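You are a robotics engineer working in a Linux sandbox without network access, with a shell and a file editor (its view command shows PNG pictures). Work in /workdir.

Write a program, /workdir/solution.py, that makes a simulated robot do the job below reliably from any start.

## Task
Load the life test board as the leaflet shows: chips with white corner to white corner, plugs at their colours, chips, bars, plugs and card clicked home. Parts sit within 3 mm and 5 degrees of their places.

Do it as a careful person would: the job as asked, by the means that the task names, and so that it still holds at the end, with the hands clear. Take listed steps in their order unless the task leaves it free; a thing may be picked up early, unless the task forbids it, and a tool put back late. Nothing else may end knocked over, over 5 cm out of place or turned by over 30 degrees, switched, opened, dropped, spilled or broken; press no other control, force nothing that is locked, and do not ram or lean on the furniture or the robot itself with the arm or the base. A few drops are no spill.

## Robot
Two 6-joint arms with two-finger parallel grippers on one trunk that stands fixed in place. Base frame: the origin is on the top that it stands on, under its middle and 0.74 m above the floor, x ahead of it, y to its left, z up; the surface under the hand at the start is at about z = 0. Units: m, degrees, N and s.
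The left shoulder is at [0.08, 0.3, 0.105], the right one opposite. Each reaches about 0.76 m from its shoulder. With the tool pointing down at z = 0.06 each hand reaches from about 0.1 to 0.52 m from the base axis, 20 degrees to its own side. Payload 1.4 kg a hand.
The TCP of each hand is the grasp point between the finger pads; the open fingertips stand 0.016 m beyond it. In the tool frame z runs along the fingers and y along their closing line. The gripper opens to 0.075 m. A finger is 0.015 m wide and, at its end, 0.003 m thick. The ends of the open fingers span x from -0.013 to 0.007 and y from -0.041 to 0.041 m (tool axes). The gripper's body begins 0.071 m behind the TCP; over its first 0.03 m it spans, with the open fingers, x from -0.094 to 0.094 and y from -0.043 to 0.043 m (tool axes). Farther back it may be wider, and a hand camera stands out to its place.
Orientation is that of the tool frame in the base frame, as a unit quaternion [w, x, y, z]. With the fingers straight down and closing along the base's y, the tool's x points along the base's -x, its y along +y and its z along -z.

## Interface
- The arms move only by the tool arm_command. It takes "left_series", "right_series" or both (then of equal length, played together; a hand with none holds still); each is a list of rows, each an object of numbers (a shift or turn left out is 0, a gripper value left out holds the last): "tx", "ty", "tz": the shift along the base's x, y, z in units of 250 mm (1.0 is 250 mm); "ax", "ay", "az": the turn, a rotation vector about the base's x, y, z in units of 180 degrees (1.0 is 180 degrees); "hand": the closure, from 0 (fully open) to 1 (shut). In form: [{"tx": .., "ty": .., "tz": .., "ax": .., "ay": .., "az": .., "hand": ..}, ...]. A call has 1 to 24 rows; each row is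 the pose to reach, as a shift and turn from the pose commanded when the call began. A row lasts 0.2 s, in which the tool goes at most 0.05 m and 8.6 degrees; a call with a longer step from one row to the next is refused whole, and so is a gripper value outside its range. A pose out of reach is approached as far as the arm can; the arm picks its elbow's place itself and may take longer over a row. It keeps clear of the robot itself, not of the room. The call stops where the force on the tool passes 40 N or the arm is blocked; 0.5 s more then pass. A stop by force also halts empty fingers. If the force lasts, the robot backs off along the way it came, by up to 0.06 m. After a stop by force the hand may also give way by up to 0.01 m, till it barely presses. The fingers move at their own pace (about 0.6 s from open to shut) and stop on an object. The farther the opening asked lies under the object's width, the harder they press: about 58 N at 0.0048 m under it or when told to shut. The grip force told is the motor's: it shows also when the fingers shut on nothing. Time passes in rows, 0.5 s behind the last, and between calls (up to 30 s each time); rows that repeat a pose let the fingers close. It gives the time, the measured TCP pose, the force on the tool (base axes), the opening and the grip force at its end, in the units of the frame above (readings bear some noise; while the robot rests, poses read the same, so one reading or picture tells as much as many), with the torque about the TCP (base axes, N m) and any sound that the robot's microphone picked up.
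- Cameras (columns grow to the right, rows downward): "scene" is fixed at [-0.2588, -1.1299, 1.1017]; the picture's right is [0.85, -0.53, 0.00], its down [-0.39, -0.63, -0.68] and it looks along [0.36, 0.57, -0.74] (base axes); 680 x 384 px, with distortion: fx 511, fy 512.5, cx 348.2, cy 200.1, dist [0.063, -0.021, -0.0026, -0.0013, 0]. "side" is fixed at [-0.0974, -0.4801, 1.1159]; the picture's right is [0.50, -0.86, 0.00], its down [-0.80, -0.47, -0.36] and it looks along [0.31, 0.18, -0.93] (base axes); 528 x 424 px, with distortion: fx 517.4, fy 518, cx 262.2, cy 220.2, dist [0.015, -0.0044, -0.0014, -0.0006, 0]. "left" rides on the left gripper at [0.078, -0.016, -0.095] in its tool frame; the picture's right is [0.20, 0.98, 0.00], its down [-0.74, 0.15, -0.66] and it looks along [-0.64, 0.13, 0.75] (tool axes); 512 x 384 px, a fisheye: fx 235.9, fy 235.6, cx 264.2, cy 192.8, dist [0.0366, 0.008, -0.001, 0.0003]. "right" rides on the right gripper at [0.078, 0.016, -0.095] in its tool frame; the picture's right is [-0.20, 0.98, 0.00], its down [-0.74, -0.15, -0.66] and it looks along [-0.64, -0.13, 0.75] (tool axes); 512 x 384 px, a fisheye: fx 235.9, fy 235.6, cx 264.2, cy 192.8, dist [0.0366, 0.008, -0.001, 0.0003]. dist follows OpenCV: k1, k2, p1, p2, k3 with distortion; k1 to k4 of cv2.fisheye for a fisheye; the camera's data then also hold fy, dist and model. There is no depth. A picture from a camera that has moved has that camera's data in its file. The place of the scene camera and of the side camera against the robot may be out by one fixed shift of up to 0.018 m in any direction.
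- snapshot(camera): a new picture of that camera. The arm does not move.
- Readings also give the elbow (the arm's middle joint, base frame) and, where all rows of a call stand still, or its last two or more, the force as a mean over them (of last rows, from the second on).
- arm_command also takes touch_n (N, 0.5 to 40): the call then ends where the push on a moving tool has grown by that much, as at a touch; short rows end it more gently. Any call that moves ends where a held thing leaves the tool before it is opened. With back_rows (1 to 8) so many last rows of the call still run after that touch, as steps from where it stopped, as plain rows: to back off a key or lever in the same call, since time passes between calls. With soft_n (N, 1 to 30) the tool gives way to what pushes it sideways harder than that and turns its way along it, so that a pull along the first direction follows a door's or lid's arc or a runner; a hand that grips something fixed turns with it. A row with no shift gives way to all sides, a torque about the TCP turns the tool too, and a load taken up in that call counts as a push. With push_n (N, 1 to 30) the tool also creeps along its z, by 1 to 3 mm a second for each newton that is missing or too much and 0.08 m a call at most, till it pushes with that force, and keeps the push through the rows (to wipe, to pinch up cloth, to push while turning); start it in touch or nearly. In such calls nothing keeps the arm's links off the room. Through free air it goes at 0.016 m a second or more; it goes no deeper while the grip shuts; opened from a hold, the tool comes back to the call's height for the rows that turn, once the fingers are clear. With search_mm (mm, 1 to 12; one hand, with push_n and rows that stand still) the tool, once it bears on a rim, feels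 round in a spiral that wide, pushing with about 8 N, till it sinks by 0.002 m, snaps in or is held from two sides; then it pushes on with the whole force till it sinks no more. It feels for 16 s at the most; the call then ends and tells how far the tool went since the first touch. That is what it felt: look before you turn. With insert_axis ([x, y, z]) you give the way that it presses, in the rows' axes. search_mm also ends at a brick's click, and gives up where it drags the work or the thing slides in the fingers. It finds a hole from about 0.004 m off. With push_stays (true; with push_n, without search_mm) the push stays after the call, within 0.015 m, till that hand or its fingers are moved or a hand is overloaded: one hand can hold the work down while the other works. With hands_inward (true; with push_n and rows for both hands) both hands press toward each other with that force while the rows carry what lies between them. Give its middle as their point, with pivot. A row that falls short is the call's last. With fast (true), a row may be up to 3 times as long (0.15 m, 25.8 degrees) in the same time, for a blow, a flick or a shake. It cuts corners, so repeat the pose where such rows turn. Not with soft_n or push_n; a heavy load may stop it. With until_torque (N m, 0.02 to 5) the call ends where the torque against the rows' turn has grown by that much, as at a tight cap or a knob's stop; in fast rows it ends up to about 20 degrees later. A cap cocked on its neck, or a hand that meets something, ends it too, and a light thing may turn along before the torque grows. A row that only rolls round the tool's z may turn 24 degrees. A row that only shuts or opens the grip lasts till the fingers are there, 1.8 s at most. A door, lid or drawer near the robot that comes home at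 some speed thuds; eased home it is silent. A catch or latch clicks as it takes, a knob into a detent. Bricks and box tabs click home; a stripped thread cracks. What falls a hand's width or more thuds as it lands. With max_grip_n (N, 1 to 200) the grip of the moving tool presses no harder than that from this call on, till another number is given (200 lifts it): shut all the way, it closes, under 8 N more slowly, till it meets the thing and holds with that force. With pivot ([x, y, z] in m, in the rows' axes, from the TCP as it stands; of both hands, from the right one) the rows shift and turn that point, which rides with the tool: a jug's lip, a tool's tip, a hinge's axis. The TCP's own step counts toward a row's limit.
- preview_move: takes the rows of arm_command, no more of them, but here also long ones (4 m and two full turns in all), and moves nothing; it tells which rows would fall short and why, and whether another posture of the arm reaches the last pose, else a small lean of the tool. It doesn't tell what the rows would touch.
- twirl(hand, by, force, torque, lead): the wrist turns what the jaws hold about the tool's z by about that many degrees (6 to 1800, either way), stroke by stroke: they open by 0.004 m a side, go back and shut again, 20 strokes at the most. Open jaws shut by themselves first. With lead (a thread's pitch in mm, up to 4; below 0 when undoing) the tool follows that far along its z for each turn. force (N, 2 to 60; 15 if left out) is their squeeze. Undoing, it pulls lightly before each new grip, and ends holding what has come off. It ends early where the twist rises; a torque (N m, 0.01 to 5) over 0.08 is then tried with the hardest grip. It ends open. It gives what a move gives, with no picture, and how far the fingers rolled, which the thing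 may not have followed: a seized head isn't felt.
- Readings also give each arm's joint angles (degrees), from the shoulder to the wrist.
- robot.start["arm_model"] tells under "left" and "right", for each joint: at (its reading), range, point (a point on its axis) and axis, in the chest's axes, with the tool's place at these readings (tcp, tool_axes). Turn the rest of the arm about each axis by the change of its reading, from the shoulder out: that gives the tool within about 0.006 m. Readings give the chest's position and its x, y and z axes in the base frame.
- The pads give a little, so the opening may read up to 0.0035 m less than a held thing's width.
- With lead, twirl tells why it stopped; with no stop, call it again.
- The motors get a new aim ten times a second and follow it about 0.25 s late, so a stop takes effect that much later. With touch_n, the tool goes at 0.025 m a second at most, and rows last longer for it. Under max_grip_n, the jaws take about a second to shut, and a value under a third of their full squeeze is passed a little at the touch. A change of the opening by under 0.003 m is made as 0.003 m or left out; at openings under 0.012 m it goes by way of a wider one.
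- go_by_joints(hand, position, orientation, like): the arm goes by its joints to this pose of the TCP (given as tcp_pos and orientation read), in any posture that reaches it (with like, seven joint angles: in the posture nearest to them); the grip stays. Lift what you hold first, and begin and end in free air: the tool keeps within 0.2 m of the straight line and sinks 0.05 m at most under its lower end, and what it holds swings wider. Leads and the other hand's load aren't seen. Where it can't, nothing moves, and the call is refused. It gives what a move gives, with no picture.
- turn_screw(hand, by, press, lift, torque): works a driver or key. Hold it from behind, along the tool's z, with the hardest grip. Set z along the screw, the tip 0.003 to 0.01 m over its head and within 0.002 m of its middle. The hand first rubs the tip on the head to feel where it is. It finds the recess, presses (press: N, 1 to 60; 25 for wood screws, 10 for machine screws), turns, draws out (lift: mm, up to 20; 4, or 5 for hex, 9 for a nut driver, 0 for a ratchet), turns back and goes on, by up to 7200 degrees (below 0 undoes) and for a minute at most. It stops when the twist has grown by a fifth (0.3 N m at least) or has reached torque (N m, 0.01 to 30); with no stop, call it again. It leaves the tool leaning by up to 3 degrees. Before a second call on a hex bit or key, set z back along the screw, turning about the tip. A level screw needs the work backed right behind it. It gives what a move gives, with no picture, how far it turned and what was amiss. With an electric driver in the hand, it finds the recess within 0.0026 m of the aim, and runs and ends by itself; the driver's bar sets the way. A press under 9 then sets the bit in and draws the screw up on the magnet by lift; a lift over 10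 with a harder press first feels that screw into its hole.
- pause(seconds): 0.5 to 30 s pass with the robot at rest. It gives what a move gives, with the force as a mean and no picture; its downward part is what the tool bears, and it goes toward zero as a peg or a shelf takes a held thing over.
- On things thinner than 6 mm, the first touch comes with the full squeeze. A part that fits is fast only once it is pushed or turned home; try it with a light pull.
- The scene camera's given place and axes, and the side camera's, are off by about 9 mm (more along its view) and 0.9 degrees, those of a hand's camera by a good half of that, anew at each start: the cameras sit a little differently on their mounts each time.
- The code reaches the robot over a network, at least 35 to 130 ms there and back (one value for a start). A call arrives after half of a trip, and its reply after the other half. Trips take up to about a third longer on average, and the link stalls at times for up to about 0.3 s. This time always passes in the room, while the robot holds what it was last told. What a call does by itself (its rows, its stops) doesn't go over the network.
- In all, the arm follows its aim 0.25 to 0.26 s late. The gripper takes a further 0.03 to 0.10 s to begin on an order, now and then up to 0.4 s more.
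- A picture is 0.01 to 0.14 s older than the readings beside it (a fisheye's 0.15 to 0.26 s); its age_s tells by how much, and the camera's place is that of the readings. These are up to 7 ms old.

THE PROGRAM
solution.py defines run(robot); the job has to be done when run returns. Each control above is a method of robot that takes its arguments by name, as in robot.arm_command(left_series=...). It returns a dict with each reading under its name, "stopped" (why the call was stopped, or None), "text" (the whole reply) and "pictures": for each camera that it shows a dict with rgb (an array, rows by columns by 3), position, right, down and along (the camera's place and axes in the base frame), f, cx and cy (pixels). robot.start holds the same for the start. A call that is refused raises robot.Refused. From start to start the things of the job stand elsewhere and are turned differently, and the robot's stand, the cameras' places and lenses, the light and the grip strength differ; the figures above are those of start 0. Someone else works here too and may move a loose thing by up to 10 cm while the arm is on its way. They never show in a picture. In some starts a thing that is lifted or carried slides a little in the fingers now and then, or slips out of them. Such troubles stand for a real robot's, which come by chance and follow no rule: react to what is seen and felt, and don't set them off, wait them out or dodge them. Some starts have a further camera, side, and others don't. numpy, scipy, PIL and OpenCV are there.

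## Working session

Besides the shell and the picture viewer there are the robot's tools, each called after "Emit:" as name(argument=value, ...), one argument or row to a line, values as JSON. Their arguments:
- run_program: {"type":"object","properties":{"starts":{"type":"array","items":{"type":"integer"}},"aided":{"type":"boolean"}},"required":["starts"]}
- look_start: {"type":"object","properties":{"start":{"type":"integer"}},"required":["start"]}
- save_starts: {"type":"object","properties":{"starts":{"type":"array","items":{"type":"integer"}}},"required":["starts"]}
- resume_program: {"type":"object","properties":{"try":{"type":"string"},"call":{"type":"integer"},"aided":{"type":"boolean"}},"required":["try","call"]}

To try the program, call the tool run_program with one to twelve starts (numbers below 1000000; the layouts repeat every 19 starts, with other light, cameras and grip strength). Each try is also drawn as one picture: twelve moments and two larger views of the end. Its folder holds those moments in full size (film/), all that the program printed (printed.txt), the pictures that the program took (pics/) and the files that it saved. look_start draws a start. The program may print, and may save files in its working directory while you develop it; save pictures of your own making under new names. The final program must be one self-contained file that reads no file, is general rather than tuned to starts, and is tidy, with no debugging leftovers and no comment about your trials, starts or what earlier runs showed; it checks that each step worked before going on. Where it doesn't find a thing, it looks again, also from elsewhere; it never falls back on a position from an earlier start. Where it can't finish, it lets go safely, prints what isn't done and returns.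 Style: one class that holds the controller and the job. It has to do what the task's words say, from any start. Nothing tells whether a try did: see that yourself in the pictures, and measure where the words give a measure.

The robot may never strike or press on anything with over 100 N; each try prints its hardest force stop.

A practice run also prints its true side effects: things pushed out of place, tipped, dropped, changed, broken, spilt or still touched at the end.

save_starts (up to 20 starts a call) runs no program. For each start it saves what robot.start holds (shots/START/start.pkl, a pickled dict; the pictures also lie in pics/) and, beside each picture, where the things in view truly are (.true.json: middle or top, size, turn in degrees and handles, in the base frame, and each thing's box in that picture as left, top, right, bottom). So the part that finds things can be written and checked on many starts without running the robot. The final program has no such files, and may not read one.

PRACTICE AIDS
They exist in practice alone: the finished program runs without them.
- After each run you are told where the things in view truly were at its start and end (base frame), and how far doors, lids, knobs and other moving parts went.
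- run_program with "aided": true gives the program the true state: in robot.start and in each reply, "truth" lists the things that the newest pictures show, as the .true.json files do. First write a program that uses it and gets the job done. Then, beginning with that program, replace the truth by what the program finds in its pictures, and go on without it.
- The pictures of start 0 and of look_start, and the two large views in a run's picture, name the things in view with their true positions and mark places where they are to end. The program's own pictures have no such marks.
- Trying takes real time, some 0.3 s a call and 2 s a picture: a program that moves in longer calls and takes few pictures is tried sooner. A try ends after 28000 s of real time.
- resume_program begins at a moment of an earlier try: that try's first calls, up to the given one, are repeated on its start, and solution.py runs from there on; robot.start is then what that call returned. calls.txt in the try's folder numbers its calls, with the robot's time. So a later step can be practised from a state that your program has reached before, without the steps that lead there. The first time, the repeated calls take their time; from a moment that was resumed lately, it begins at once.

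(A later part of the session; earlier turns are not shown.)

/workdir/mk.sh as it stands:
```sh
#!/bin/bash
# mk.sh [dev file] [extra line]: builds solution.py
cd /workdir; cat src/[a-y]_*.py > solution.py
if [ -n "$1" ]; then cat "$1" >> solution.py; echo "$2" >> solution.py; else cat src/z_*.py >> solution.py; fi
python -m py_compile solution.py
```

```bash
cd /workdir && cat src/f_arm.py src/g_map.py
```

```text
# ---------------------------------------------------------------- the arms

SHOULDERS = {"left": np.array([0.06, 0.3, 0.105]), "right": np.array([0.06, -0.3, 0.105])}
JOINT_RANGE = np.array([[-146, -88, 2, -88, 2, -118], [146, 118, 175, 88, 178, 118]])
JOINT_FRICTION = np.array([0.17, 0.32, 0.46, 0.44, 0.4, 0.3])   # how far a moving joint trails its aim
LOAD_FRICTION = np.array([0, 0.43, 0, 0, 0, 0])                 # and how much more as the arm reaches out
# How an arm differs from its readings: six joint offsets, four sags, the foot's shift (mm) and the foot's tilt.
USUAL_TERMS = np.array([0, 0, 0, 0, 0, 0, 0.5, 0, 0.5, 0, 0, 0, -2, 0, -0.8])
TERM_SPREADS = np.array([1, 0.6, 0.6, 2.5, 1.5, 3.5, 0.4, 0.2, 0.4, 0.4, 15, 15, 5, 0.4, 0.4])
UPPER_ARM, FOREARM, FOREARM_RISE, WRIST_DROP = 0.264, 0.245, 0.06, 0.074
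JOINT_STIFFNESS = np.array([80, 80, 80, 10, 10, 10]) * DEG      # N m for a degree
JOINT_LEVERS = np.array([1, 1, 1, 0.6, 0.5, 0.4])               # how much a joint moves the hand
TRAVEL_HEIGHT = 0.155
DOWN = turn("y", 180)
FLANGE = DOWN @ shift(0.044, 0, 0.1663)


def links(side, angles):
    """The frames of the elbow, the wrist and the tool."""
    q = np.moveaxis(np.asarray(angles), -1, 0)
    shoulder = shift(*SHOULDERS[side]) @ turn("z", q[0]) @ shift(0.02) @ turn("y", q[1])
    elbow = shoulder @ shift(0, 0, UPPER_ARM) @ turn("y", q[2] - 90)
    wrist = elbow @ shift(FOREARM, 0, FOREARM_RISE) @ turn("y", q[3] - 90)
    return elbow, wrist, wrist @ shift(0, 0, -WRIST_DROP) @ turn("x", 90 - q[4]) @ turn("z", -q[5]) @ FLANGE


def tool_at(side, angles):
    return links(side, angles)[2]


def angles_for(side, tool):
    """The joint angles that give a pose of the tool, and how far the elbow stays from being stretched."""
    flange = shift(*-SHOULDERS[side]) @ tool @ inverse(FLANGE)
    swing = np.arctan2(flange[..., 1, 3], flange[..., 0, 3]) / DEG
    m = turn("z", -swing) @ flange
    pitch = np.arctan2(m[..., 0, 2], m[..., 2, 2])
    out, up = m[..., 0, 3] + WRIST_DROP * np.sin(pitch) - 0.02, m[..., 2, 3] + WRIST_DROP * np.cos(pitch)
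    lower = np.hypot(FOREARM, FOREARM_RISE)
    bend = np.arccos(np.clip((out ** 2 + up ** 2 - UPPER_ARM ** 2 - lower ** 2) / (2 * UPPER_ARM * lower), -1, 1))
    lift = (np.arctan2(out, up) - np.arctan2(lower * np.sin(bend), UPPER_ARM + lower * np.cos(bend))) / DEG
    elbow = (bend + np.arctan2(FOREARM_RISE, FOREARM)) / DEG
    angles = np.stack([swing, lift, elbow, pitch / DEG + 180 - lift - elbow,
                       90 + np.arcsin(np.clip(m[..., 1, 2], -1, 1)) / DEG,
                       -np.arctan2(m[..., 1, 0], m[..., 1, 1]) / DEG], -1)
    return angles, (bend / DEG - 14) / 2


def jacobian(side, angles, point=np.eye(4)):
    """Shift and turn in the base's axes of a point that rides with the tool, for a degree of each joint."""
    here = tool_at(side, angles) @ point
    moved = tool_at(side, angles + 0.01 * np.eye(6)) @ point
    turns = Rotation.from_matrix(moved[:, :3, :3] @ here[:3, :3].T).as_rotvec()
    return np.c_[moved[:, :3, 3] - here[:3, 3], turns].T / 0.01


def shoulder_load(angles):
    return np.sin(angles[..., 1] * DEG) + 0.6 * np.sin((angles[..., 1] + angles[..., 2]) * DEG)


def joint_errors(terms, angles):
    """True minus read joint angles: an offset for each joint, and the sag of four joints under the arm's weight."""
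    q = np.moveaxis(angles, -1, 0) * DEG
    pitch, forearm = q[1] + q[2] + q[3] - np.pi, np.sin(q[1] + q[2])
    loads = np.stack([shoulder_load(angles) - 1, forearm - 1, -np.sin(pitch), -np.cos(q[4])], -1)
    errors = np.zeros(np.shape(angles)) + terms[:6]
    errors[..., 1:5] += terms[6:10] * loads
    return errors


def footing(arm):
    """How an arm's foot is shifted and tilted against the readings' frame."""
    shoulder, terms = SHOULDERS[arm.side], arm.terms
    return shift(*shoulder + terms[10:13] * MM) @ turn("x", terms[13]) @ turn("y", terms[14]) @ shift(*-shoulder)


def true_tool(arm, motors):
    return footing(arm) @ tool_at(arm.side, motors + joint_errors(arm.terms, motors))


def motors_for(arm, tool):
    """The motors' angles that truly give a pose of the tool, and how far they stay from their limits."""
    angles, stretch = angles_for(arm.side, inverse(footing(arm)) @ tool)
    motors = angles - joint_errors(arm.terms, angles - joint_errors(arm.terms, angles))
    return motors, np.minimum(np.minimum(motors - JOINT_RANGE[0], JOINT_RANGE[1] - motors).min(-1), stretch)


def bearing_down(arm, tool, point, force):
    """The motors' aim that presses down through a point without letting the soft joints tilt the tool."""
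    motors = motors_for(arm, tool)[0]
    torques = -jacobian(arm.side, motors, shift(*apply(inverse(tool), point)))[2] / DEG
    return motors + np.multiply.outer(force, torques / JOINT_STIFFNESS)


def hand_pose(position, yaw, pitch=0.0):
    """A tool pose: fingers down and camera behind them at no yaw; with pitch the fingers point ahead."""
    return pose(position=position) @ turn("z", yaw) @ turn("y", -np.asarray(pitch)) @ DOWN


def lookout(arm, swing, radius, roll=0):
    """A posture at a bearing and a distance from an arm's foot that looks over the table from above everything on it."""
    point = (shift(*SHOULDERS[arm.side][:2], TRAVEL_HEIGHT) @ turn("z", swing) @ shift(radius))[..., :3, 3]
    return np.clip(motors_for(arm, hand_pose(point, swing - roll))[0], JOINT_RANGE[0] + 4, JOINT_RANGE[1] - 4)


# ---------------------------------------------------------------- what stands in the way

CELL, MAP_CORNER, MAP_SIZE = 2 * MM, np.array([-0.4, -1.0]), (620, 1000)
FREE, UNSEEN, HOLDER, STRAY = 1, 0, -1, -2      # what is known of a cell of the table
HOLDER_TOP = 12 * MM
BARRED = -1                                     # the room at a posture that the robot has refused
MAST = [disc(0, 0, 104, 0, 60, "dark", 16), disc(0, 0, 72, 0, 100, "dark"),
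        *(box(-105 - 10 * step, 0, 260 - 20 * step, 46, 0, 150 + 48 * step, "dark") for step in range(12))]
LEAFLET_STEPS = [box(0, 10 * step, 436, 208 - 20 * step, 0, 28 * (step + 1), "paper") for step in range(10)]
HAND_BULK = np.float32(skin([box(-42, 0, 110, 88, -110, -66, "dark"), box(-87, 0, 20, 88, -66, -56, "dark"),
                             disc(-44, 0, 80, -270, -110, "dark"), box(40, 0, 64, 50, -110, -80, "dark"),
                             box(83, 0, 24, 56, -125, -101, "dark")], 24))
FOREARM_BULK = np.float32([[x, 0, 10] for x in range(40, 250, 40)]) * MM
HAND_CAMERA = np.array([78, 0, -95]) * MM
WRIST_BULK = np.float32([[-60, 0, -30], [0, 0, -30], [45, 0, -106], [75, 0, -106], [105, 0, -106]]) * MM


@lru_cache(maxsize=None)
def finger_skin(opening, spacing=5):
    """Points on both fingers, with their hollow backs filled in."""
    backs = [loft(*([(x, sign * (opening / 2 + y), z) for x in span for y in sides]
                    for z, span, sides in ((16, (-5.2, 0), (0, 3)), (-60, (-90, -50), (3.4, 26.8)))), "dark") for sign in (1, -1)]
    return np.float32(skin(finger_solids(1, opening) + finger_solids(-1, opening) + backs, spacing))


def cells(points):
    index = ((points[..., :2] - np.float32(MAP_CORNER)) / CELL).astype(np.int32)
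    return np.clip(index[..., 0], 0, MAP_SIZE[0] - 1), np.clip(index[..., 1], 0, MAP_SIZE[1] - 1)


@lru_cache(maxsize=None)
def cell_points():
    x, y = np.meshgrid(*(MAP_CORNER[k] + CELL * (np.arange(MAP_SIZE[k]) + 0.5) for k in (0, 1)), indexing="ij")
    return np.float32(np.stack([x, y, 0 * x], -1))


def paint_cells(grid, points, value):
    """Fills the cells under the hull of points."""
    cv2.fillConvexPoly(grid, cv2.convexHull(np.c_[cells(points)[::-1]]), float(value))
    return grid


def height_maps(ground, lumps):
    """The height of things over each cell, widened by 2, 6, 14, 30 and 50 mm. Each lump is the corners of a solid."""
    heights = np.float32(ground < UNSEEN) * np.float32(HOLDER_TOP)
    for corners in sorted(lumps, key=lambda corners: corners[:, 2].max()):
        paint_cells(heights, corners, corners[:, 2].max())
    widened = []
    for step in range(25):
        heights = cv2.dilate(heights, cv2.getStructuringElement(cv2.MORPH_CROSS if step % 2 else cv2.MORPH_RECT, (3, 3)))
        widened.append(heights)
    return Record(tight=widened[0], near=widened[2], wide=widened[6], far=widened[14], remote=widened[24])


def clearance(tools, points, heights):
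    """For each pose of a stack, how high the lowest of the points stays over the things under it."""
    least = np.zeros(len(tools))
    for first in range(0, len(tools), 2000):
        moved = apply(np.float32(tools[first:first + 2000]), points)
        least[first:first + 2000] = (moved[..., 2] - heights[cells(moved)]).min(-1)
    return least


def arm_lumps(arm, motors):
    """An idle arm as columns."""
    elbow, wrist, tool = links(arm.side, motors)
    shoulder = SHOULDERS[arm.side] + apply(turn("z", motors[0]), (0.02, 0, 0))
    joints = [*np.linspace(shoulder, elbow[:3, 3], 5), wrist[:3, 3], apply(wrist, WRIST_BULK[-1]) + (0, 0, 0.03)]
    posts = [disc(0, 0, min(60 + 10 * step, 90), 0, 45, "dark").corners + joint for step, joint in enumerate(joints)]
    return [*map(np.vstack, zip(posts, posts[1:])), apply(tool, np.r_[HAND_BULK, finger_skin(75)])]


def beyond(*excesses):
    """The distances of points from a solid, given how far they lie beyond its bounds along each axis."""
    return np.sqrt(sum(excess.clip(0) ** 2 for excess in excesses))


def self_room(arm, motors, fingers):
    """How far the hand stays from where the robot doesn't let it go: its upper arm, the arms' feet and the mast."""
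    hand, slack = np.r_[HAND_BULK, fingers], np.float32([6] * len(HAND_BULK) + [0] * len(fingers))[:, None]
    elbow, _, tool = links(arm.side, motors)
    room, bent, back = np.ones(len(motors)), motors[:, 2] > 95, tool[:, 0, 3] < 0.28
    upper_arm = elbow[bent] @ turn("y", 90 - motors[bent, 2]) @ shift(-0.0085, 0, -UPPER_ARM)
    x, y, z = apply(np.float32(inverse(upper_arm) @ tool[bent]), hand).T / MM
    room[bent] = (beyond(x, abs(y), -z) - 53 + slack).min(0) * MM
    x, y, z = apply(np.float32(tool[back]), hand).T / MM
    mast, ahead, aside = np.hypot(x, y), abs(x - 60), abs(abs(y) - 300)
    cores = [beyond(mast - 33, z - 72), beyond(ahead - 25, aside - 90, z - 52), beyond(np.hypot(ahead, aside) - 12, z - 140)]
    room[back] = np.minimum(room[back], (np.min([*cores, mast - 8], axis=0) - 12 + slack).min(0) * MM)
    for barred in arm.barred:
        room[np.linalg.norm((motors - barred) * JOINT_LEVERS, axis=1) < 4] = BARRED
    return room


def crowding(room):
    """The price of coming close to the robot's own body."""
    return 15 * np.exp(-room.clip(-0.01) / (5 * MM))


def body_room(arm, motors, tools, hand_map, wrist_map):
    """How far the hand's body, the wrist and the forearm stay over all things."""
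    elbows, wrists, _ = footing(arm) @ np.array(links(arm.side, motors))
    return np.min([clearance(tools, HAND_BULK, hand_map), clearance(wrists, WRIST_BULK, wrist_map),
                   clearance(elbows, FOREARM_BULK, wrist_map)], axis=0)


def work_costs(arm, tools, openings, maps, strict=1.0, roomy=False, lift=0.035):
    """What it costs to come down from a `lift` to poses of the tool and work there; infinite where the arm can't."""
    openings, costs = np.broadcast_to(openings, tools.shape[:-2]), np.full(tools.shape[:-2], np.inf)
    able = (tools[..., 2, 2] < -0.45 - 0.1 * strict) & (np.linalg.norm(tools[..., :3, 3] - SHOULDERS[arm.side], axis=-1) < 0.74)
    (motors, lifted), spares = motors_for(arm, shift(z=np.array([[0], [lift]])) @ tools[able])
    spare = np.minimum(spares[0], spares[1] + 1)
    kept = spare > 0.5 + 1.5 * strict
    able[able] = kept
    tools, openings, motors, lifted, spare = tools[able], openings[able], motors[kept], lifted[kept], spare[kept]
    room, own = body_room(arm, motors, tools, maps.wide, maps.far), np.ones(len(tools))
    clear = room > MM
    clear[~clear] = body_room(arm, motors[~clear], tools[~clear], maps.near, maps.wide) > MM * strict
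    for opening in np.unique(openings):
        chosen, fingers = (openings == opening) & clear, finger_skin(round(opening), 12)
        points, heights = (fingers, maps.wide) if roomy else (finger_skin(round(opening)), maps.tight)
        clear[chosen] = clearance(tools[chosen], points, heights) > MM * strict
        own[chosen & clear] = np.minimum(*(self_room(arm, angles[chosen & clear], fingers) for angles in (motors, lifted)))
    clear &= own > (6 * strict - 9) * MM
    tilt = np.arccos(-tools[:, 2, 2].clip(-1, 1)) / DEG
    price = (tilt / 30) ** 2 + (tilt / 50) ** 8 + 4 / spare + (motors[:, 5] / 150) ** 2
    price += 8 * MM / np.maximum(room, MM) + crowding(own)
    price[clear] += (3 if roomy else 0.7) * (body_room(arm, motors[clear], tools[clear], maps.far, maps.remote) < 0)
    costs[able] = np.where(clear, price, np.inf)
    return costs


def way_cost(arm, start, end, reach, maps):
    """The price of passing near things on a straight move of the joints. `reach` are the fingers' and load's points.

    An arm that starts too close to something may move away from it.
    """
    motors = np.linspace(start, end, int(np.abs(end - start).max() / 1.5) + 2)
    tools, own = true_tool(arm, motors), self_room(arm, motors, reach)
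    close = np.minimum(body_room(arm, motors, tools, maps.tight, maps.wide), own) < -2 * MM
    if clearance(tools, reach, maps.tight).min() < -2 * MM or close[close.argmin():].any():
        return np.inf
    room = np.min([clearance(tools, reach, maps.wide), body_room(arm, motors, tools, maps.wide, maps.far), own], axis=0)
    far = np.minimum(clearance(tools, reach, maps.far), body_room(arm, motors, tools, maps.far, maps.remote))
    return (100 * close + 0.5 * np.clip(20 - room / MM, 0, 40) + 0.05 * np.clip(15 - far / MM, 0, 40)).sum()


def route(arm, start, goal, reach, maps):
    """The postures to pass on the cheapest way to a goal, or None. Straight up from either end is always allowed."""
    ends, lifts = true_tool(arm, np.array([start, goal])), shift(z=np.array([0.02, 0.04, 0.07, 0.1]))[:, None]
    level = hand_pose(ends[:, :3, 3], np.arctan2(-ends[:, 0, 1], ends[:, 1, 1]) / DEG)
    halfway = np.array([between(end, flat, 0.5) for end, flat in zip(ends, level)])
    ring = lookout(arm, *combinations(np.arange(-140, 141, 20), (0.12, 0.2, 0.3), (start[5], goal[5], 0)))
    tools = np.concatenate([ends, *lifts @ ends, *lifts @ halfway, *lifts @ level, true_tool(arm, ring)])
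    nodes, spare = motors_for(arm, tools)
    nodes[:2], usable = (start, goal), clearance(tools, np.r_[reach, HAND_BULK], maps.wide) > 0
    usable[:10] = True
    usable[2:] &= spare[2:] > 1
    costs = np.linalg.norm((nodes[:, None] - nodes) * JOINT_LEVERS, axis=-1) + 5
    costs[~usable] = costs[:, ~usable] = np.inf
    checked = np.zeros(costs.shape, bool)
    while True:
        before, path = dijkstra(costs.T, indices=1, return_predecessors=True)[1], [0]
        while path[-1] > 1 or len(path) == 1:
            path.append(before[path[-1]])
        if path[-1] < 0:
            return None
        unchecked = [(i, j) for i, j in zip(path, path[1:]) if not checked[i, j]]
        if not unchecked:
            return nodes[path[1:]]
        for i, j in unchecked:
            price = way_cost(arm, nodes[i], nodes[j], reach, maps)
            costs[i, j] += min(price, 100) if abs(i - j) == 2 and i + j < 18 else price
            checked[i, j] = True


PICK_GAP, RELEASE_GAP = 18, 8       # millimetres by which the fingers stand wider than the part


def press_poses():
    """Poses of the tool that set the lowest corner of the shut fingertips on the origin."""
    yaw, pitch, roll = combinations(np.arange(0, 360, 15), np.arange(-42, 43, 7), np.arange(-24, 25, 8))
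    corner = shift((1 + 5 * np.sign(pitch)) * MM, 2 * np.sign(roll) * MM, 0.016)
    return turn("z", yaw) @ turn("y", 180 - pitch) @ turn("x", roll) @ inverse(corner)


def pick_poses(part):
    """The poses, openings and prices to take a part with: square on, or askew or leaning so that the fingers turn it.

    A camera that comes low over the table tells the part's distance poorly.
    """
    kind, ways = part.kind, [(0, 0, PICK_GAP)] + [(skew, 0, 10) for skew in range(-45, 46, 15)]
    skews, leans, gaps = np.array(ways + [(0, -11, 12), (0, 11, 12)] * is_plug(kind)).T[..., None]
    tools = part.place @ kind.grips
    tips = tools @ shift(MM, 0, 0.016)
    pivots = pose(position=tips[:, :3, 3])
    openings = (kind.widths + 15 * np.abs(np.sin(skews * DEG))) / np.cos(skews * DEG) + gaps
    prices = kind.prices + (PICK_GAP - gaps) / 8 + np.abs(skews) * kind.widths ** 2 / 1000
    prices += np.abs(leans) * (0.1 + kind.prices / 3)
    prices += 3 * np.clip(1 - apply(tools, HAND_CAMERA)[:, 2] / 0.07, 0, 1) + np.where(openings > 75, np.inf, 0)
    turns = pivots @ turn("z", skews) @ inverse(pivots) @ tips @ turn("x", leans) @ inverse(tips)
    return shift(z=0.23 * MM * np.abs(leans)) @ turns @ tools, openings.clip(0, 75).round(), prices
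```

```bash
cd /workdir && cat src/m_control.py src/n_see.py
```

```text
# ---------------------------------------------------------------- the controller and the job

REGRIP_PRICE = 4
STUDY_TURNS = ((25, 50), (0, 30), (-25, -50), (0, -30))     # of the last two joints


class Trouble(Exception):
    """A step did not work as it should."""


class BoardLoader:
    def __init__(self, robot):
        self.robot, self.reading = robot, robot.start
        self.arms = [Record(side=side, terms=USUAL_TERMS.copy(), mount=None, aim=None, bias=np.zeros(6), held=None,
                            parking=None, friction=JOINT_FRICTION, barred=[])
                     for side in SHOULDERS]
        for arm in self.arms:
            arm.first = self.motors(arm)
        self.board = self.leaflet = self.last_arm = self.work = None
        self.sightings, self.parts, self.labels = [], [], np.zeros((3, 3))
        self.setbacks, self.slipped = 0, set()
        self.chance = np.random.default_rng(0)
        self.ground = np.zeros(MAP_SIZE, np.int8)

    # ------------------------------------------------------------ readings and commands

    def read_tool(self, arm):
        w, x, y, z = self.reading[arm.side + "_orientation"]
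        return pose(Rotation.from_quat([x, y, z, w]).as_matrix(), self.reading[arm.side + "_tcp_pos"])

    def motors(self, arm):
        """The joint readings, sharpened by the finer reading of the tool's position."""
        tool = self.read_tool(arm)
        angles = np.delete(self.reading[arm.side + "_joint angles"], 2)
        if arm.side == "left":
            angles = angles * (-1, 1, 1, 1, -1, -1) + (0, 0, 0, 0, 180, 0)
        angles = (2 * angles + angles_for(arm.side, tool)[0]) / 3
        slope = jacobian(arm.side, angles)[:3]
        gap = tool[:3, 3] - tool_at(arm.side, angles)[:3, 3]
        return angles + slope.T @ np.linalg.solve(slope @ slope.T + np.eye(3) * (3 * MM) ** 2, gap)

    def tool(self, arm):
        return true_tool(arm, self.motors(arm))

    def opening(self, arm):
        return self.reading[arm.side + "_width"] / MM

    @staticmethod
    def series(arm, aims, opening):
        """The rows that take the motors' aim through the given joint angles."""
        start, tools = tool_at(arm.side, arm.aim), tool_at(arm.side, np.array(aims))
        moves = np.c_[(tools[:, :3, 3] - start[:3, 3]) / 0.25,
                      Rotation.from_matrix(tools[:, :3, :3] @ start[:3, :3].T).as_rotvec() / np.pi]
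        grip = {} if opening is None else {"hand": float(np.clip(1 - opening / 75, 0, 1))}
        return {arm.side + "_series": [dict(zip(("tx", "ty", "tz", "ax", "ay", "az"), move), **grip) for move in moves.tolist()]}

    def send(self, arm, aims, opening=None, stride=0.035, retreat=True):
        """Runs the motors' aim through the given joint angles, at most `stride` in a row.

        Where the robot holds the arm off its body, the arm can `retreat` a little along its way.
        """
        steps = [arm.aim]
        for before, after in zip([arm.aim, *aims], aims):
            fine = tool_at(arm.side, np.linspace(before, after, 9))
            lengths, turns = apart(fine[:-1], fine[1:])
            count = int(8 * max(lengths.max() / stride, turns.max() / 7.5)) + 1
            steps += list(np.linspace(before, after, count + 1)[1:])
        for first in range(1, len(steps), 24):
            batch = steps[first:first + 24]
            self.reading, arm.aim = self.robot.arm_command(**self.series(arm, batch, opening)), batch[-1]
            sounds = re.findall("snap|click|pop", self.reading.get("heard", ""))
            if sounds and self.work:
                self.work.fast = sounds[-1] != "pop"
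            short = re.search(r"out of reach\D*(\d+)(.*body; short by ([\d.]+))?", self.reading["text"])
            if short and short[2] and retreat:
                way = np.array(steps[first + int(short[1]) - 1::-1][:4])
                length = apart(*tool_at(arm.side, way[:2]))[0]
                arm.aim = way[0] + (way[1] - way[0]) * min(1, float(short[3]) / max(length, MM))
                arm.barred.append(way[0] - arm.bias)
                self.send(arm, way[1:], retreat=False)
            if short or self.reading["stopped"]:
                self.reset_aim(arm)
                raise Trouble("a pose is out of reach" if short else "the move was stopped")

    def reset_aim(self, arm):
        """Makes the commanded pose known, where the arm stands."""
        arm.aim = self.motors(arm) + arm.bias
        tool = tool_at(arm.side, arm.aim)
        x, y, z, w = Rotation.from_matrix(tool[:3, :3]).as_quat().tolist()
        with suppress(self.robot.Refused):
            self.reading = self.robot.go_by_joints(hand=arm.side, position=tool[:3, 3].tolist(), orientation=[w, x, y, z])

    def set_fingers(self, arm, opening):
        self.send(arm, [arm.aim], opening)

    # ------------------------------------------------------------ moving

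    def glide(self, arm, goal, step=0.008, free=True):
        """Goes straight to a pose of the tool, allowing for the joints' friction and sag. In `free` air it learns both."""
        here, before = self.tool(arm), self.motors(arm)
        distance, angle = apart(here, goal)
        count = int(max(distance / step, angle / 3)) + 1
        motors = motors_for(arm, between(here, goal, np.arange(1, count + 1) / count))[0]
        ways = np.clip((motors - before) / 0.12, -1, 1)
        self.send(arm, motors + arm.bias + (arm.friction + LOAD_FRICTION * abs(shoulder_load(before))) * ways)
        if free:
            miss = np.clip(motors[-1] - self.motors(arm), -0.6, 0.6)
            arm.bias = arm.bias + 0.25 * miss
            arm.friction = np.clip(arm.friction + 0.06 * miss * ways[-1], 0.05, 0.9)

    def lower(self, arm, goal, *heights):
        """Comes down over a pose in stages, of which each one makes up for the miss of the last."""
        for height in heights:
            self.glide(arm, shift(z=height * MM) @ goal)

    def settle(self, arm, goal):
        """Goes down past a pose till the hand is held up, and takes the weight off again."""
        for depth in (3, 6, 9, 12):
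            aim = shift(z=-depth * MM) @ goal
            self.glide(arm, aim, 0.003, free=False)
            if (self.tool(arm) - aim)[2, 3] > 3.5 * MM:
                break
        self.glide(arm, self.tool(arm), free=False)

    @staticmethod
    def over(arm, tool, height, opening):
        """A pose raised by a height, or by as much of it as the arm allows."""
        tools = shift(z=height * np.array([1, 0.8, 0.6, 0.4, 0.2])) @ tool
        motors, spare = motors_for(arm, tools)
        return tools[np.argmax((spare > 0.5) & (self_room(arm, motors, finger_skin(round(opening))) > 0))]

    def rise(self, arm, height=0.035):
        self.glide(arm, self.over(arm, self.tool(arm), height, self.opening(arm)), free=False)

    def travel(self, arm, goal):
        """Goes round whatever stands in the way to a posture."""
        reach = finger_skin(round(self.opening(arm)))
        if arm.held:
            reach = np.r_[reach, apply(inverse(arm.held.grip), arm.held.kind.skin)]
        path = route(arm, self.motors(arm), goal, reach, self.maps(arm, arm.held, parked=False))
        if path is None:
            raise Trouble("no clear way")
        self.send(arm, path + arm.bias)

    def park(self, arm):
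        if np.abs(self.motors(arm) - arm.parking).max() > 5:
            self.travel(arm, arm.parking)

    def go_to(self, arm, tool, height, opening=None):
        """Parks the other arm and travels to a height over a pose of the tool, with the fingers no wider than need be."""
        self.park(self.arms[arm is self.arms[0]])
        opening = self.opening(arm) if opening is None else opening
        if opening < self.opening(arm) - 3:
            self.set_fingers(arm, opening)
        self.travel(arm, motors_for(arm, self.over(arm, tool, height, opening))[0])
        if opening > self.opening(arm) + 1 and not arm.held:
            self.set_fingers(arm, opening)

    def push(self, arm, tool, point, force):
        self.send(arm, [bearing_down(arm, tool, point, force) + arm.bias], stride=0.004)

    # ------------------------------------------------------------ seeing

    def find_mount(self, arm, picture):
        """Finds where a hand's camera sits from the fingers in its picture."""
        given = inverse(self.read_tool(arm)) @ camera_place(picture)
        fingers = fit(make_view(picture, camera_place(picture)), hand_shape(round(self.opening(arm))), inverse(given),
                      spread(5, 0.5), reaches=(20, 15, 10, 8, 6, 4, 3, 3, 2, 2, 1.5))
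        arm.mount = inverse(fingers.place) if fingers.matched > 0.5 else given

    def view_of(self, picture, arm=None):
        """A picture made ready, with the fingers masked."""
        view = make_view(picture, self.tool(arm) @ arm.mount if arm else camera_place(picture))
        view.arm, view.motors = arm, arm and self.motors(arm)
        view.blockers = [(hand_shape(round(self.opening(arm))), inverse(arm.mount))] if arm else []
        view.open = view.usable * ~outline_mask(view, view.blockers, 2)
        return view

    @staticmethod
    def load_in(view):
        """The part in the fingers, as a scene in the camera's frame."""
        part = view.arm and view.arm.held
        return [(part.kind.shape, inverse(part.grip @ view.arm.mount))] if part else []

    def look(self, arm):
        self.reading = self.robot.pause(seconds=0.5)
        return self.view_of(self.robot.snapshot(camera=arm.side)["pictures"][arm.side], arm)

    def loaded(self, board):
        """The parts that sit on the board, as a scene."""
        return [(part.kind.shape, board @ part.seat) for part in self.parts if part.seat is not None]

    def sight_board(self, view, rough=False):
        """Fits the board in a hand's picture and keeps that for the calibration. Gives its pose as seen, or None."""
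        place = find_large([view], "board", places_round(self.board, 0.04, 8))[0] if rough else self.board
        place, reaches = inverse(view.place) @ place, (10, 8, 6, 4, 3, 2, 2, 1.5)
        found = fit(view, BOARD, place, spread(10, 2), self.loaded(place) + self.load_in(view), reaches)
        if found.count < 60 or found.matched < 0.55:
            return None
        doubt = 4 * np.linalg.inv(found.information + np.diag(spread(100, 30) ** -2)) + np.diag(spread(0.8, 0.2) ** 2)
        self.sightings.append(Record(arm=view.arm, motors=view.motors, place=view.arm.mount @ found.place,
                                     weight=np.linalg.cholesky(np.linalg.inv(doubt)).T))
        x, y = combinations(np.linspace(-10, 10, 5), (-2, 0, 2))
        pixels = project(view, apply(found.place @ shift(np.array(STATIONS) * MM), np.c_[x, y + LABEL_Y, 0 * x + PCB] * MM))
        if not self.loaded(place) + self.load_in(view):
            self.labels += [sample(open_share(view, [kind.paint]), pixels).mean(1) for kind in PLUGS]
        return view.place @ found.place

    def calibrate(self, views=()):
        """Fits the board's place and the arms' errors to the sightings of the board, and corrects views by them."""
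        start, groups = self.board, []
        for arm in self.arms:
            own = [s for s in self.sightings if s.arm is arm]
            own = own[:10] + own[10:][-30:]
            groups.append([np.array([getattr(s, key) for s in own]) for key in ("motors", "place", "weight")])

        def misfits(values):
            self.board, errors = start @ shift(*values[:2] * MM) @ turn("z", values[2]), [values[:3] / 30]
            for arm, terms, (motors, places, weights) in zip(self.arms, values[3:].reshape(2, -1), groups):
                arm.terms = terms
                at_first = (true_tool(arm, arm.first) - tool_at(arm.side, arm.first))[:3, 3]
                errors += [(terms - USUAL_TERMS) / TERM_SPREADS, at_first / (3 * MM)]
                if len(motors):
                    gaps = to_twist(inverse(true_tool(arm, motors) @ places) @ self.board)
                    errors.append((weights @ gaps[..., None]).ravel())
            return np.concatenate(errors)

        guess = np.concatenate([np.zeros(3)] + [arm.terms for arm in self.arms])
        misfits(least_squares(misfits, guess, loss="soft_l1", f_scale=2, max_nfev=25).x)
        for part in self.parts:
            if part.seat is not None:
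                part.place = self.board @ part.seat
        for view in views:
            if view.arm:
                view.place = true_tool(view.arm, view.motors) @ view.arm.mount

    def things_in(self, view, kind=None):
        """The board, the leaflet and the parts, but for the loose ones of a kind, as a scene in the camera's frame."""
        things = [(BOARD, self.board), (LEAFLET, self.leaflet)]
        things += [(part.kind.shape, part.place) for part in self.others(kind)]
        return [(body, inverse(view.place) @ place) for body, place in things if place is not None] + self.load_in(view)

    def loose(self, kind):
        return [part for part in self.parts if part.kind is kind and part.seat is None]

    def others(self, kind):
        return [part for part in self.parts if part.kind is not kind or part.seat is not None]

    def rests(self, kind):
        return kind.rests + kind.falls * (kind.name in self.slipped)

    def take_stock(self, views, kind):
        """Looks for the loose parts of a kind, the nearest patches of its paint first."""
        parts = [part for part in self.loose(kind) if not any(in_plain_sight(view, part) for view in views)]
        wanted, patches = len(self.free_seats(kind)), [(blob, view) for view in views for blob in blobs(view, kind)]
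        for blob, view in sorted(patches, key=lambda patch: patch[0].distance):
            sure = [(kind.shape, inverse(view.place) @ part.place) for part in parts if part.score > SURE]
            depth = cast(self.things_in(view, kind) + sure, rays_of(view, blob.pixel + NEIGHBOURS)).depth.min()
            found = len(sure) < wanted and depth > blob.distance + 0.015 and find_part(view, kind, blob, self.rests(kind))
            if found and found.score > DOUBTFUL:
                score = found.score - max(0, blob.distance - 0.3) / 3
                parts.append(Record(kind=kind, place=found.place, score=score, seat=None))
        kept = []
        for part in sorted(parts, key=lambda part: -part.score):
            if all(np.hypot(*(apply(other.place, kind.skin) - middle_of(part)).T[:2]).min() > 0.012 for other in kept):
                kept.append(part)
        self.parts = self.others(kind) + kept[:wanted]

    def map_ground(self, view, strays=False):
        """Marks the cells that a hand's picture shows as bare table, as a dark holder or, for now, as a stray part."""
        low, high = np.sort(np.array(cells(view.place[:3, 3] + np.array([[-0.42], [0.42]]))).T, axis=0)
        window = np.s_[low[0]:high[0], low[1]:high[1]]
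        points = cell_points()[window] + np.float32([0, 0, 9 * MM]) * np.float32([0, 1])[:, None, None, None]
        steep = unit(points - np.float32(view.place[:3, 3]))[..., 2] < -0.55
        pixels = project(view, apply(np.float32(inverse(view.place)), points))
        unknown = ~outline_mask(view, self.things_in(view), 3)
        self.ground[self.ground == STRAY] = UNSEEN
        for mark, paints in ((STRAY, {kind.paint for kind in KINDS if strays}), (HOLDER, ["dark"])):
            taken = (steep & (sample(open_share(view, paints) * unknown, pixels) > 0.5)).all(0)
            self.ground[window][cv2.morphologyEx(np.uint8(taken), cv2.MORPH_OPEN, np.ones((5, 5))) > 0] = mark
        self.ground[window][(steep & (sample(open_share(view, ["table"]), pixels) > 0.6)).any(0)] = FREE

    def fixed_views(self):
        names = [name for name in self.robot.start["pictures"] if name not in SHOULDERS]
        return [self.view_of(self.robot.snapshot(camera=name)["pictures"][name]) for name in names]

    def find_leaflet(self, views):
        places = table_places()
        facing = unit(apply(inverse(places), self.board[:3, 3]))[:, 1] < -0.6
        place, score = find_large(views, "leaflet", places[facing])
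        self.leaflet = place if score > 0.1 else self.leaflet

    def first_look(self):
        """Finds the board and the leaflet roughly, and draws both hands back to where they can swing freely."""
        pictures = dict(self.robot.start["pictures"])
        for arm in self.arms:
            self.find_mount(arm, pictures[arm.side])
        views = [self.view_of(pictures.pop(arm.side), arm) for arm in self.arms] + [*map(self.view_of, pictures.values())]
        self.board = find_large(views, "board", table_places())[0]
        self.find_leaflet(views)
        for arm in self.arms:
            self.reset_aim(arm)
            arm.parking = lookout(arm, arm.aim[0], 0.19)
            self.send(arm, [arm.parking])

    def first_clear(self, arm, postures):
        """The first of some postures that keeps well clear of all things, or None."""
        maps, tools = self.maps(arm, parked=False), true_tool(arm, postures)
        room = np.minimum(body_room(arm, postures, tools, maps.far, maps.far), clearance(tools, finger_skin(75), maps.far))
        return next(iter(postures[room > 0]), None)

    def tour(self, arm, stops):
        """Pictures from a row of stops, of which each is a choice of postures."""
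        views = []
        self.set_fingers(arm, 75)
        for postures in stops:
            motors = self.first_clear(arm, postures)
            if motors is not None:
                with suppress(Trouble):
                    self.travel(arm, motors)
                    views.append(self.look(arm))
        return views

    def sweep(self, arm, radius):
        """Pictures of the board with the wrist turned this way and that, and then from all round an arm's foot."""
        x, y = self.board[:2, 3] - SHOULDERS[arm.side][:2]
        radii = np.clip(np.hypot(x, y) - 0.1, 0.19, 0.35) - np.array([0, 0.05, 0.1])
        stops = [lookout(arm, np.arctan2(y, x) / DEG, radii) + (0, 0, 0, 0, lean, roll) for lean, roll in STUDY_TURNS]
        swings = np.arange(-100, 130, 32) * np.sign(SHOULDERS[arm.side][1])
        views = self.tour(arm, stops + [lookout(arm, swing, radius - np.array([0, 0.03])) for swing in swings])
        parking = self.first_clear(arm, lookout(arm, self.motors(arm)[0], np.array([0.35, 0.31, 0.26])))
        arm.parking = self.motors(arm) if parking is None else parking
        return views

    def survey(self, radius=0.19):
        """Looks all round, calibrates the arms by the board, lists the loose parts and finds where to park."""
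        views = [view for arm in self.arms for view in self.sweep(arm, radius)]
        known = list(self.sightings)
        if not known:
            self.board = find_large(views, "board", table_places())[0]
        for rough in (True, False):
            self.sightings = list(known)
            for view in views:
                self.sight_board(view, rough)
            self.calibrate(views)
        distant = self.fixed_views()
        self.find_leaflet(views + distant)
        for kind in sorted(KINDS, key=lambda kind: -np.ptp(kind.skin, axis=0).prod()):
            self.take_stock(views + distant, kind)
        for view in views:
            self.map_ground(view)
        self.work_area = np.array([*apply(self.board, BOARD.corners), *SHOULDERS.values(), *map(middle_of, self.parts)])
```

```bash
cd /workdir && ./mk.sh dev/trace.py && cat dev/trace.py && cat sum.py && cat tr.sh && cat res.py
```

```text
import pickle,time,traceback,sys,functools
np.set_printoptions(precision=2,suppress=True,linewidth=200,legacy='1.25')
LOG=open('trace.txt','a',buffering=1);CALLS=[]
def say(*a): print(re.sub(' +',' ',' '.join(map(str,a))).replace('[ ','[').replace(' ]',']'),file=LOG)
class Rec:
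    def __init__(s,r): s.r=r;s.start=r.start;s.Refused=r.Refused;s.n=0;s.t=0;s.f=open('calls.pkl','wb');pickle.dump(dict(r.start),s.f)
    def __getattr__(s,name):
        def call(**k):
            s.n+=1
            try: o=getattr(s.r,name)(**k)
            except s.Refused as e: say('  REFUSED',name,e);pickle.dump((name,k,str(e)),s.f);raise
            pickle.dump((name,k,o),s.f);s.f.flush();s.t=o.get('t',s.t)
            extra={x:y for x,y in o.items() if not x.startswith(('left_','right_','chest')) and 'joints allow' not in x and x not in('t','text','pictures','truth','stops so far') and y}
            if extra and name!='preview_move': say(f'  #{s.n} {name}',extra)
            return o
        return call
def tw(m): t=to_twist(m);return np.r_[t[:3]/MM,t[3:]/DEG].round(1)
def wrap(name,after):
    f=getattr(BoardLoader,name)
    def g(self,*a,**k):
        o=f(self,*a,**k);m=after(self,o,*a,**k)
        if m is not None: say(f'#{self.robot.n} t{self.robot.t:.0f} {name}',m)
        return o
    setattr(BoardLoader,name,g)
def where(p): return f"({p[0,3]*1000:.0f},{p[1,3]*1000:.0f},{p[2,3]*1000:.0f},y{np.arctan2(p[1,0],p[0,0])/DEG if abs(p[2,0])<.5 else np.arctan2(-p[0,1],p[1,1])/DEG:.0f}{'' if p[2,2]>.9 or abs(p[2,1])>.99 else ',UD' if p[2,2]<-.99 else ',SIDE' if abs(p[2,0])>.99 else ',LEAN'})"
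def tilt(T): return round(np.arccos(np.clip(-T[2,2],-1,1))/DEG)
wrap('survey',lambda J,o,*a,**k:f"board {where(J.board)} leaflet {where(J.leaflet)} "+' '.join(f"{p.kind.name[:3]}{where(p.place)}{p.score:.2f}" for p in J.parts)+f"\n labels {J.labels.ravel()} terms {J.arms[0].terms} {J.arms[1].terms}")
wrap('plan',lambda J,m,p:f"{p.kind.name} {where(p.place)} price inf left"+' held '*bool(J.holder()) if not m else f"{p.kind.name} {where(p.place)} price {m.price:.1f} {m.arm.side} "+('held' if J.holder() else f"skew{apart(m.start,m.grip)[1]:.0f} open{m.opening:.0f}")+f" w{m.width} tilt {tilt(p.place@m.grip)}>{tilt(m.place@m.grip)} to {where(m.place)} {'seat' if m.seat is not None else 'spot'}")
wrap('refind',lambda J,o,v,p,s=0:f"moved {o[1]/MM:.1f} {where(o[0])} dz{(o[0]-p.place)[2,3]/MM:.1f} {p.score:.2f}")
wrap('fit_held',lambda J,o,v,*a:f"{tw(inverse(v.arm.held.first_sight)@v.arm.held.sight)} w{J.opening(v.arm):.1f} m{LAST[0].matched:.2f}")
wrap('over_seat',lambda J,o,a,s:f"{tw(o[1])} m{LAST[0].matched:.2f}")
wrap('touch_down',lambda J,o,a,s,d:f"{a.held.kind.name[:8]} {'RIM' if d[0,3]==0.0035 else tw(d)[[0,1,5]]} {tw(o[1]@shift(z=-a.held.kind.mouth))}")
wrap('check_seated',lambda J,o,a,p:f"{p.kind.name} {tw(inverse(o)@J.tool(a)@a.mount@LAST[0].place)} m{LAST[0].matched:.2f}")
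import pickle,zlib,io
def _ids(): return {id(k):i for i,k in enumerate(KINDS)}
def dump_state(J):
    f=io.BytesIO();p=pickle.Pickler(f);ids=_ids();p.persistent_id=lambda o:ids.get(id(o))
    d={k:v for k,v in J.__dict__.items() if k not in('robot',)}
    d['reading']={k:v for k,v in d['reading'].items() if k!='pictures'}
    p.dump(d);return zlib.compress(f.getvalue(),1)
STATES=open('states.pkl','wb')
for _n in('plan','travel','make_fast'):
    def _mk(f):
        def g(self,*a,**k):
            self.args=a;pickle.dump((self.robot.n,dump_state(self)),STATES);STATES.flush();return f(self,*a,**k)
        return g
    setattr(BoardLoader,_n,_mk(getattr(BoardLoader,_n)))
wrap('push',lambda J,o,a,t,p,f:f"{f}N off {((J.tool(a)-t)[:3,3]/MM).round(1)} F {J.reading[a.side+'_wrist_force']}")
wrap('glide',lambda J,o,a,g,*r,free=True:f"{'free' if free else 'touch'} off {((J.tool(a)-g)[:3,3]/MM).round(1)} rot {tw(inverse(g)@J.tool(a))[3:]} F {J.reading[a.side+'_wrist_force']}")
_rec=BoardLoader.recover
def recover(self):
    e=sys.exc_info();say(f'#{self.robot.n} TROUBLE',repr(e[1])[:200],'<',' '.join(f.name for f in traceback.extract_tb(e[2]) if f.name!='g'));_rec(self)
BoardLoader.recover=recover
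LAST=[None];_fit=fit
def fit(*a,**k):
    LAST[0]=_fit(*a,**k);return LAST[0]
def run(robot):
    J=BoardLoader(Rec(robot))
    try: J.do_job()
    except Exception: say('CRASH',traceback.format_exc()[-700:].replace('\n','|'));print('CRASH')
    say('END cpu',round(time.process_time()),'MB',__import__('resource').getrusage(0).ru_maxrss>>10,'missing',[J.missing(k) for k in KINDS])
SKIP=[]
_load=BoardLoader.load
BoardLoader.load=lambda J,k: True if k.name in SKIP else (_load(J,k) or bool(SKIP))
"""sum.py run...: compact view of traces: plans, pecks, troubles"""
import sys,re
for run in sys.argv[1:]:
    lo,hi=0,99999
    if ':' in run: run,lo,hi=run.split(':');lo,hi=int(lo),int(hi)
    out=[];print('==',run)
    for l in open(f'/workdir/runs/{run}/trace.txt'):
        w=l.split();m=re.match(r' *#(\d+)',l)
        if m and not lo<=int(m[1])<=hi: continue
        if len(w)>3 and w[2]=='plan':
            if ' held ' in l: out.append('>'+('S' if 'seat' in l else 'T')+re.search(r'(left|right)',l)[1][0].upper()+re.search(r'>(\d+)',l)[1] if 'inf' not in l else '>inf')
            else:
                g=re.search(r'plan (\w+).*?(\(.*?\)) price (\S+) (\w)',l);out.append(f"\n{w[0]} {g[1]}{g[2]} {g[3]}{g[4].upper()}")
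        elif len(w)>3 and w[2]=='touch_down':
            v=re.findall(r'\[(.*?)\]',l)[-1].split();out.append(('rim' if 'RIM' in l else 'p')+v[2] if 'RIM' in l or 1 else '')
        elif "'heard'" in l: out.append('*'+re.search(r"'heard': '(.*?)'",l)[1][:30])
        elif 'TROUBLE' in l: out.append(f"[{w[0]} "+re.search(r'\((.*)\)',l)[1][1:45].strip('\'"')+' <'+w[-1]+']')
        elif len(w)>3 and w[2]=='survey': out.append(f'\n{w[0]} survey')
        elif "'stopped'" in l or 'out of reach' in l: out.append('{'+l.strip()[:6]+re.sub(r".*?(row \d+: |'stopped': )",'',l.strip())[:45]+'}')
        elif l.startswith(('END','CRASH','  REFUSED',' REFUSED')): out.append('\n'+l.strip()[-500:])
    print(' '.join(out).strip())
#!/bin/bash
# tr.sh run [from] [to] [exclude regex]
awk -F'[# ]' -v a=${2:-0} -v b=${3:-99999} '{n=($2==""?$3:$2)+0} n==0||(n>=a&&n<=b)' runs/$1/trace.txt | grep -vE "${4:-glide|fit_held|refind|over_seat|push|labels|allowed|snap|touch_down|check_seated| held }" | cut -c1-${W:-150}
"""res.py RUN n [extra]: builds a solution that goes on from the saved state"""
import sys,pickle,base64,subprocess
run,n=sys.argv[1],int(sys.argv[2]);f=open(f'runs/{run}/states.pkl','rb');best=None
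try:
    while 1:
        k,b=pickle.load(f)
        if k<=n and (not best or k>best[0]): best=(k,b)
except EOFError: pass
subprocess.run(['./mk.sh','dev/trace.py'])
open('solution.py','a').write(f'''
def run(robot):
    import base64
    u=pickle.Unpickler(io.BytesIO(zlib.decompress(base64.b64decode({base64.b64encode(best[1])!r}))));u.persistent_load=lambda i:KINDS[i]
    J=BoardLoader.__new__(BoardLoader);J.__dict__.update(u.load());J.robot=Rec(robot);J.robot.n={best[0]}
    for _ in range({best[0]}): pickle.dump(('none',{{}},{{}}),J.robot.f)
    for a in J.arms: a.friction=np.minimum(a.friction,[1,.4,1,1,1,1])
    try: PREP(J);all(J.load(k) for k in KINDS);J.withdraw()
    except Exception: say('CRASH',traceback.format_exc()[-700:].replace('\\n','|'));print('CRASH')
    say('END cpu',round(time.process_time()),'missing',[J.missing(k) for k in KINDS])
def PREP(J): pass
'''+(sys.argv[3] if len(sys.argv)>3 else '')+'\n')
print('call',best[0])
```

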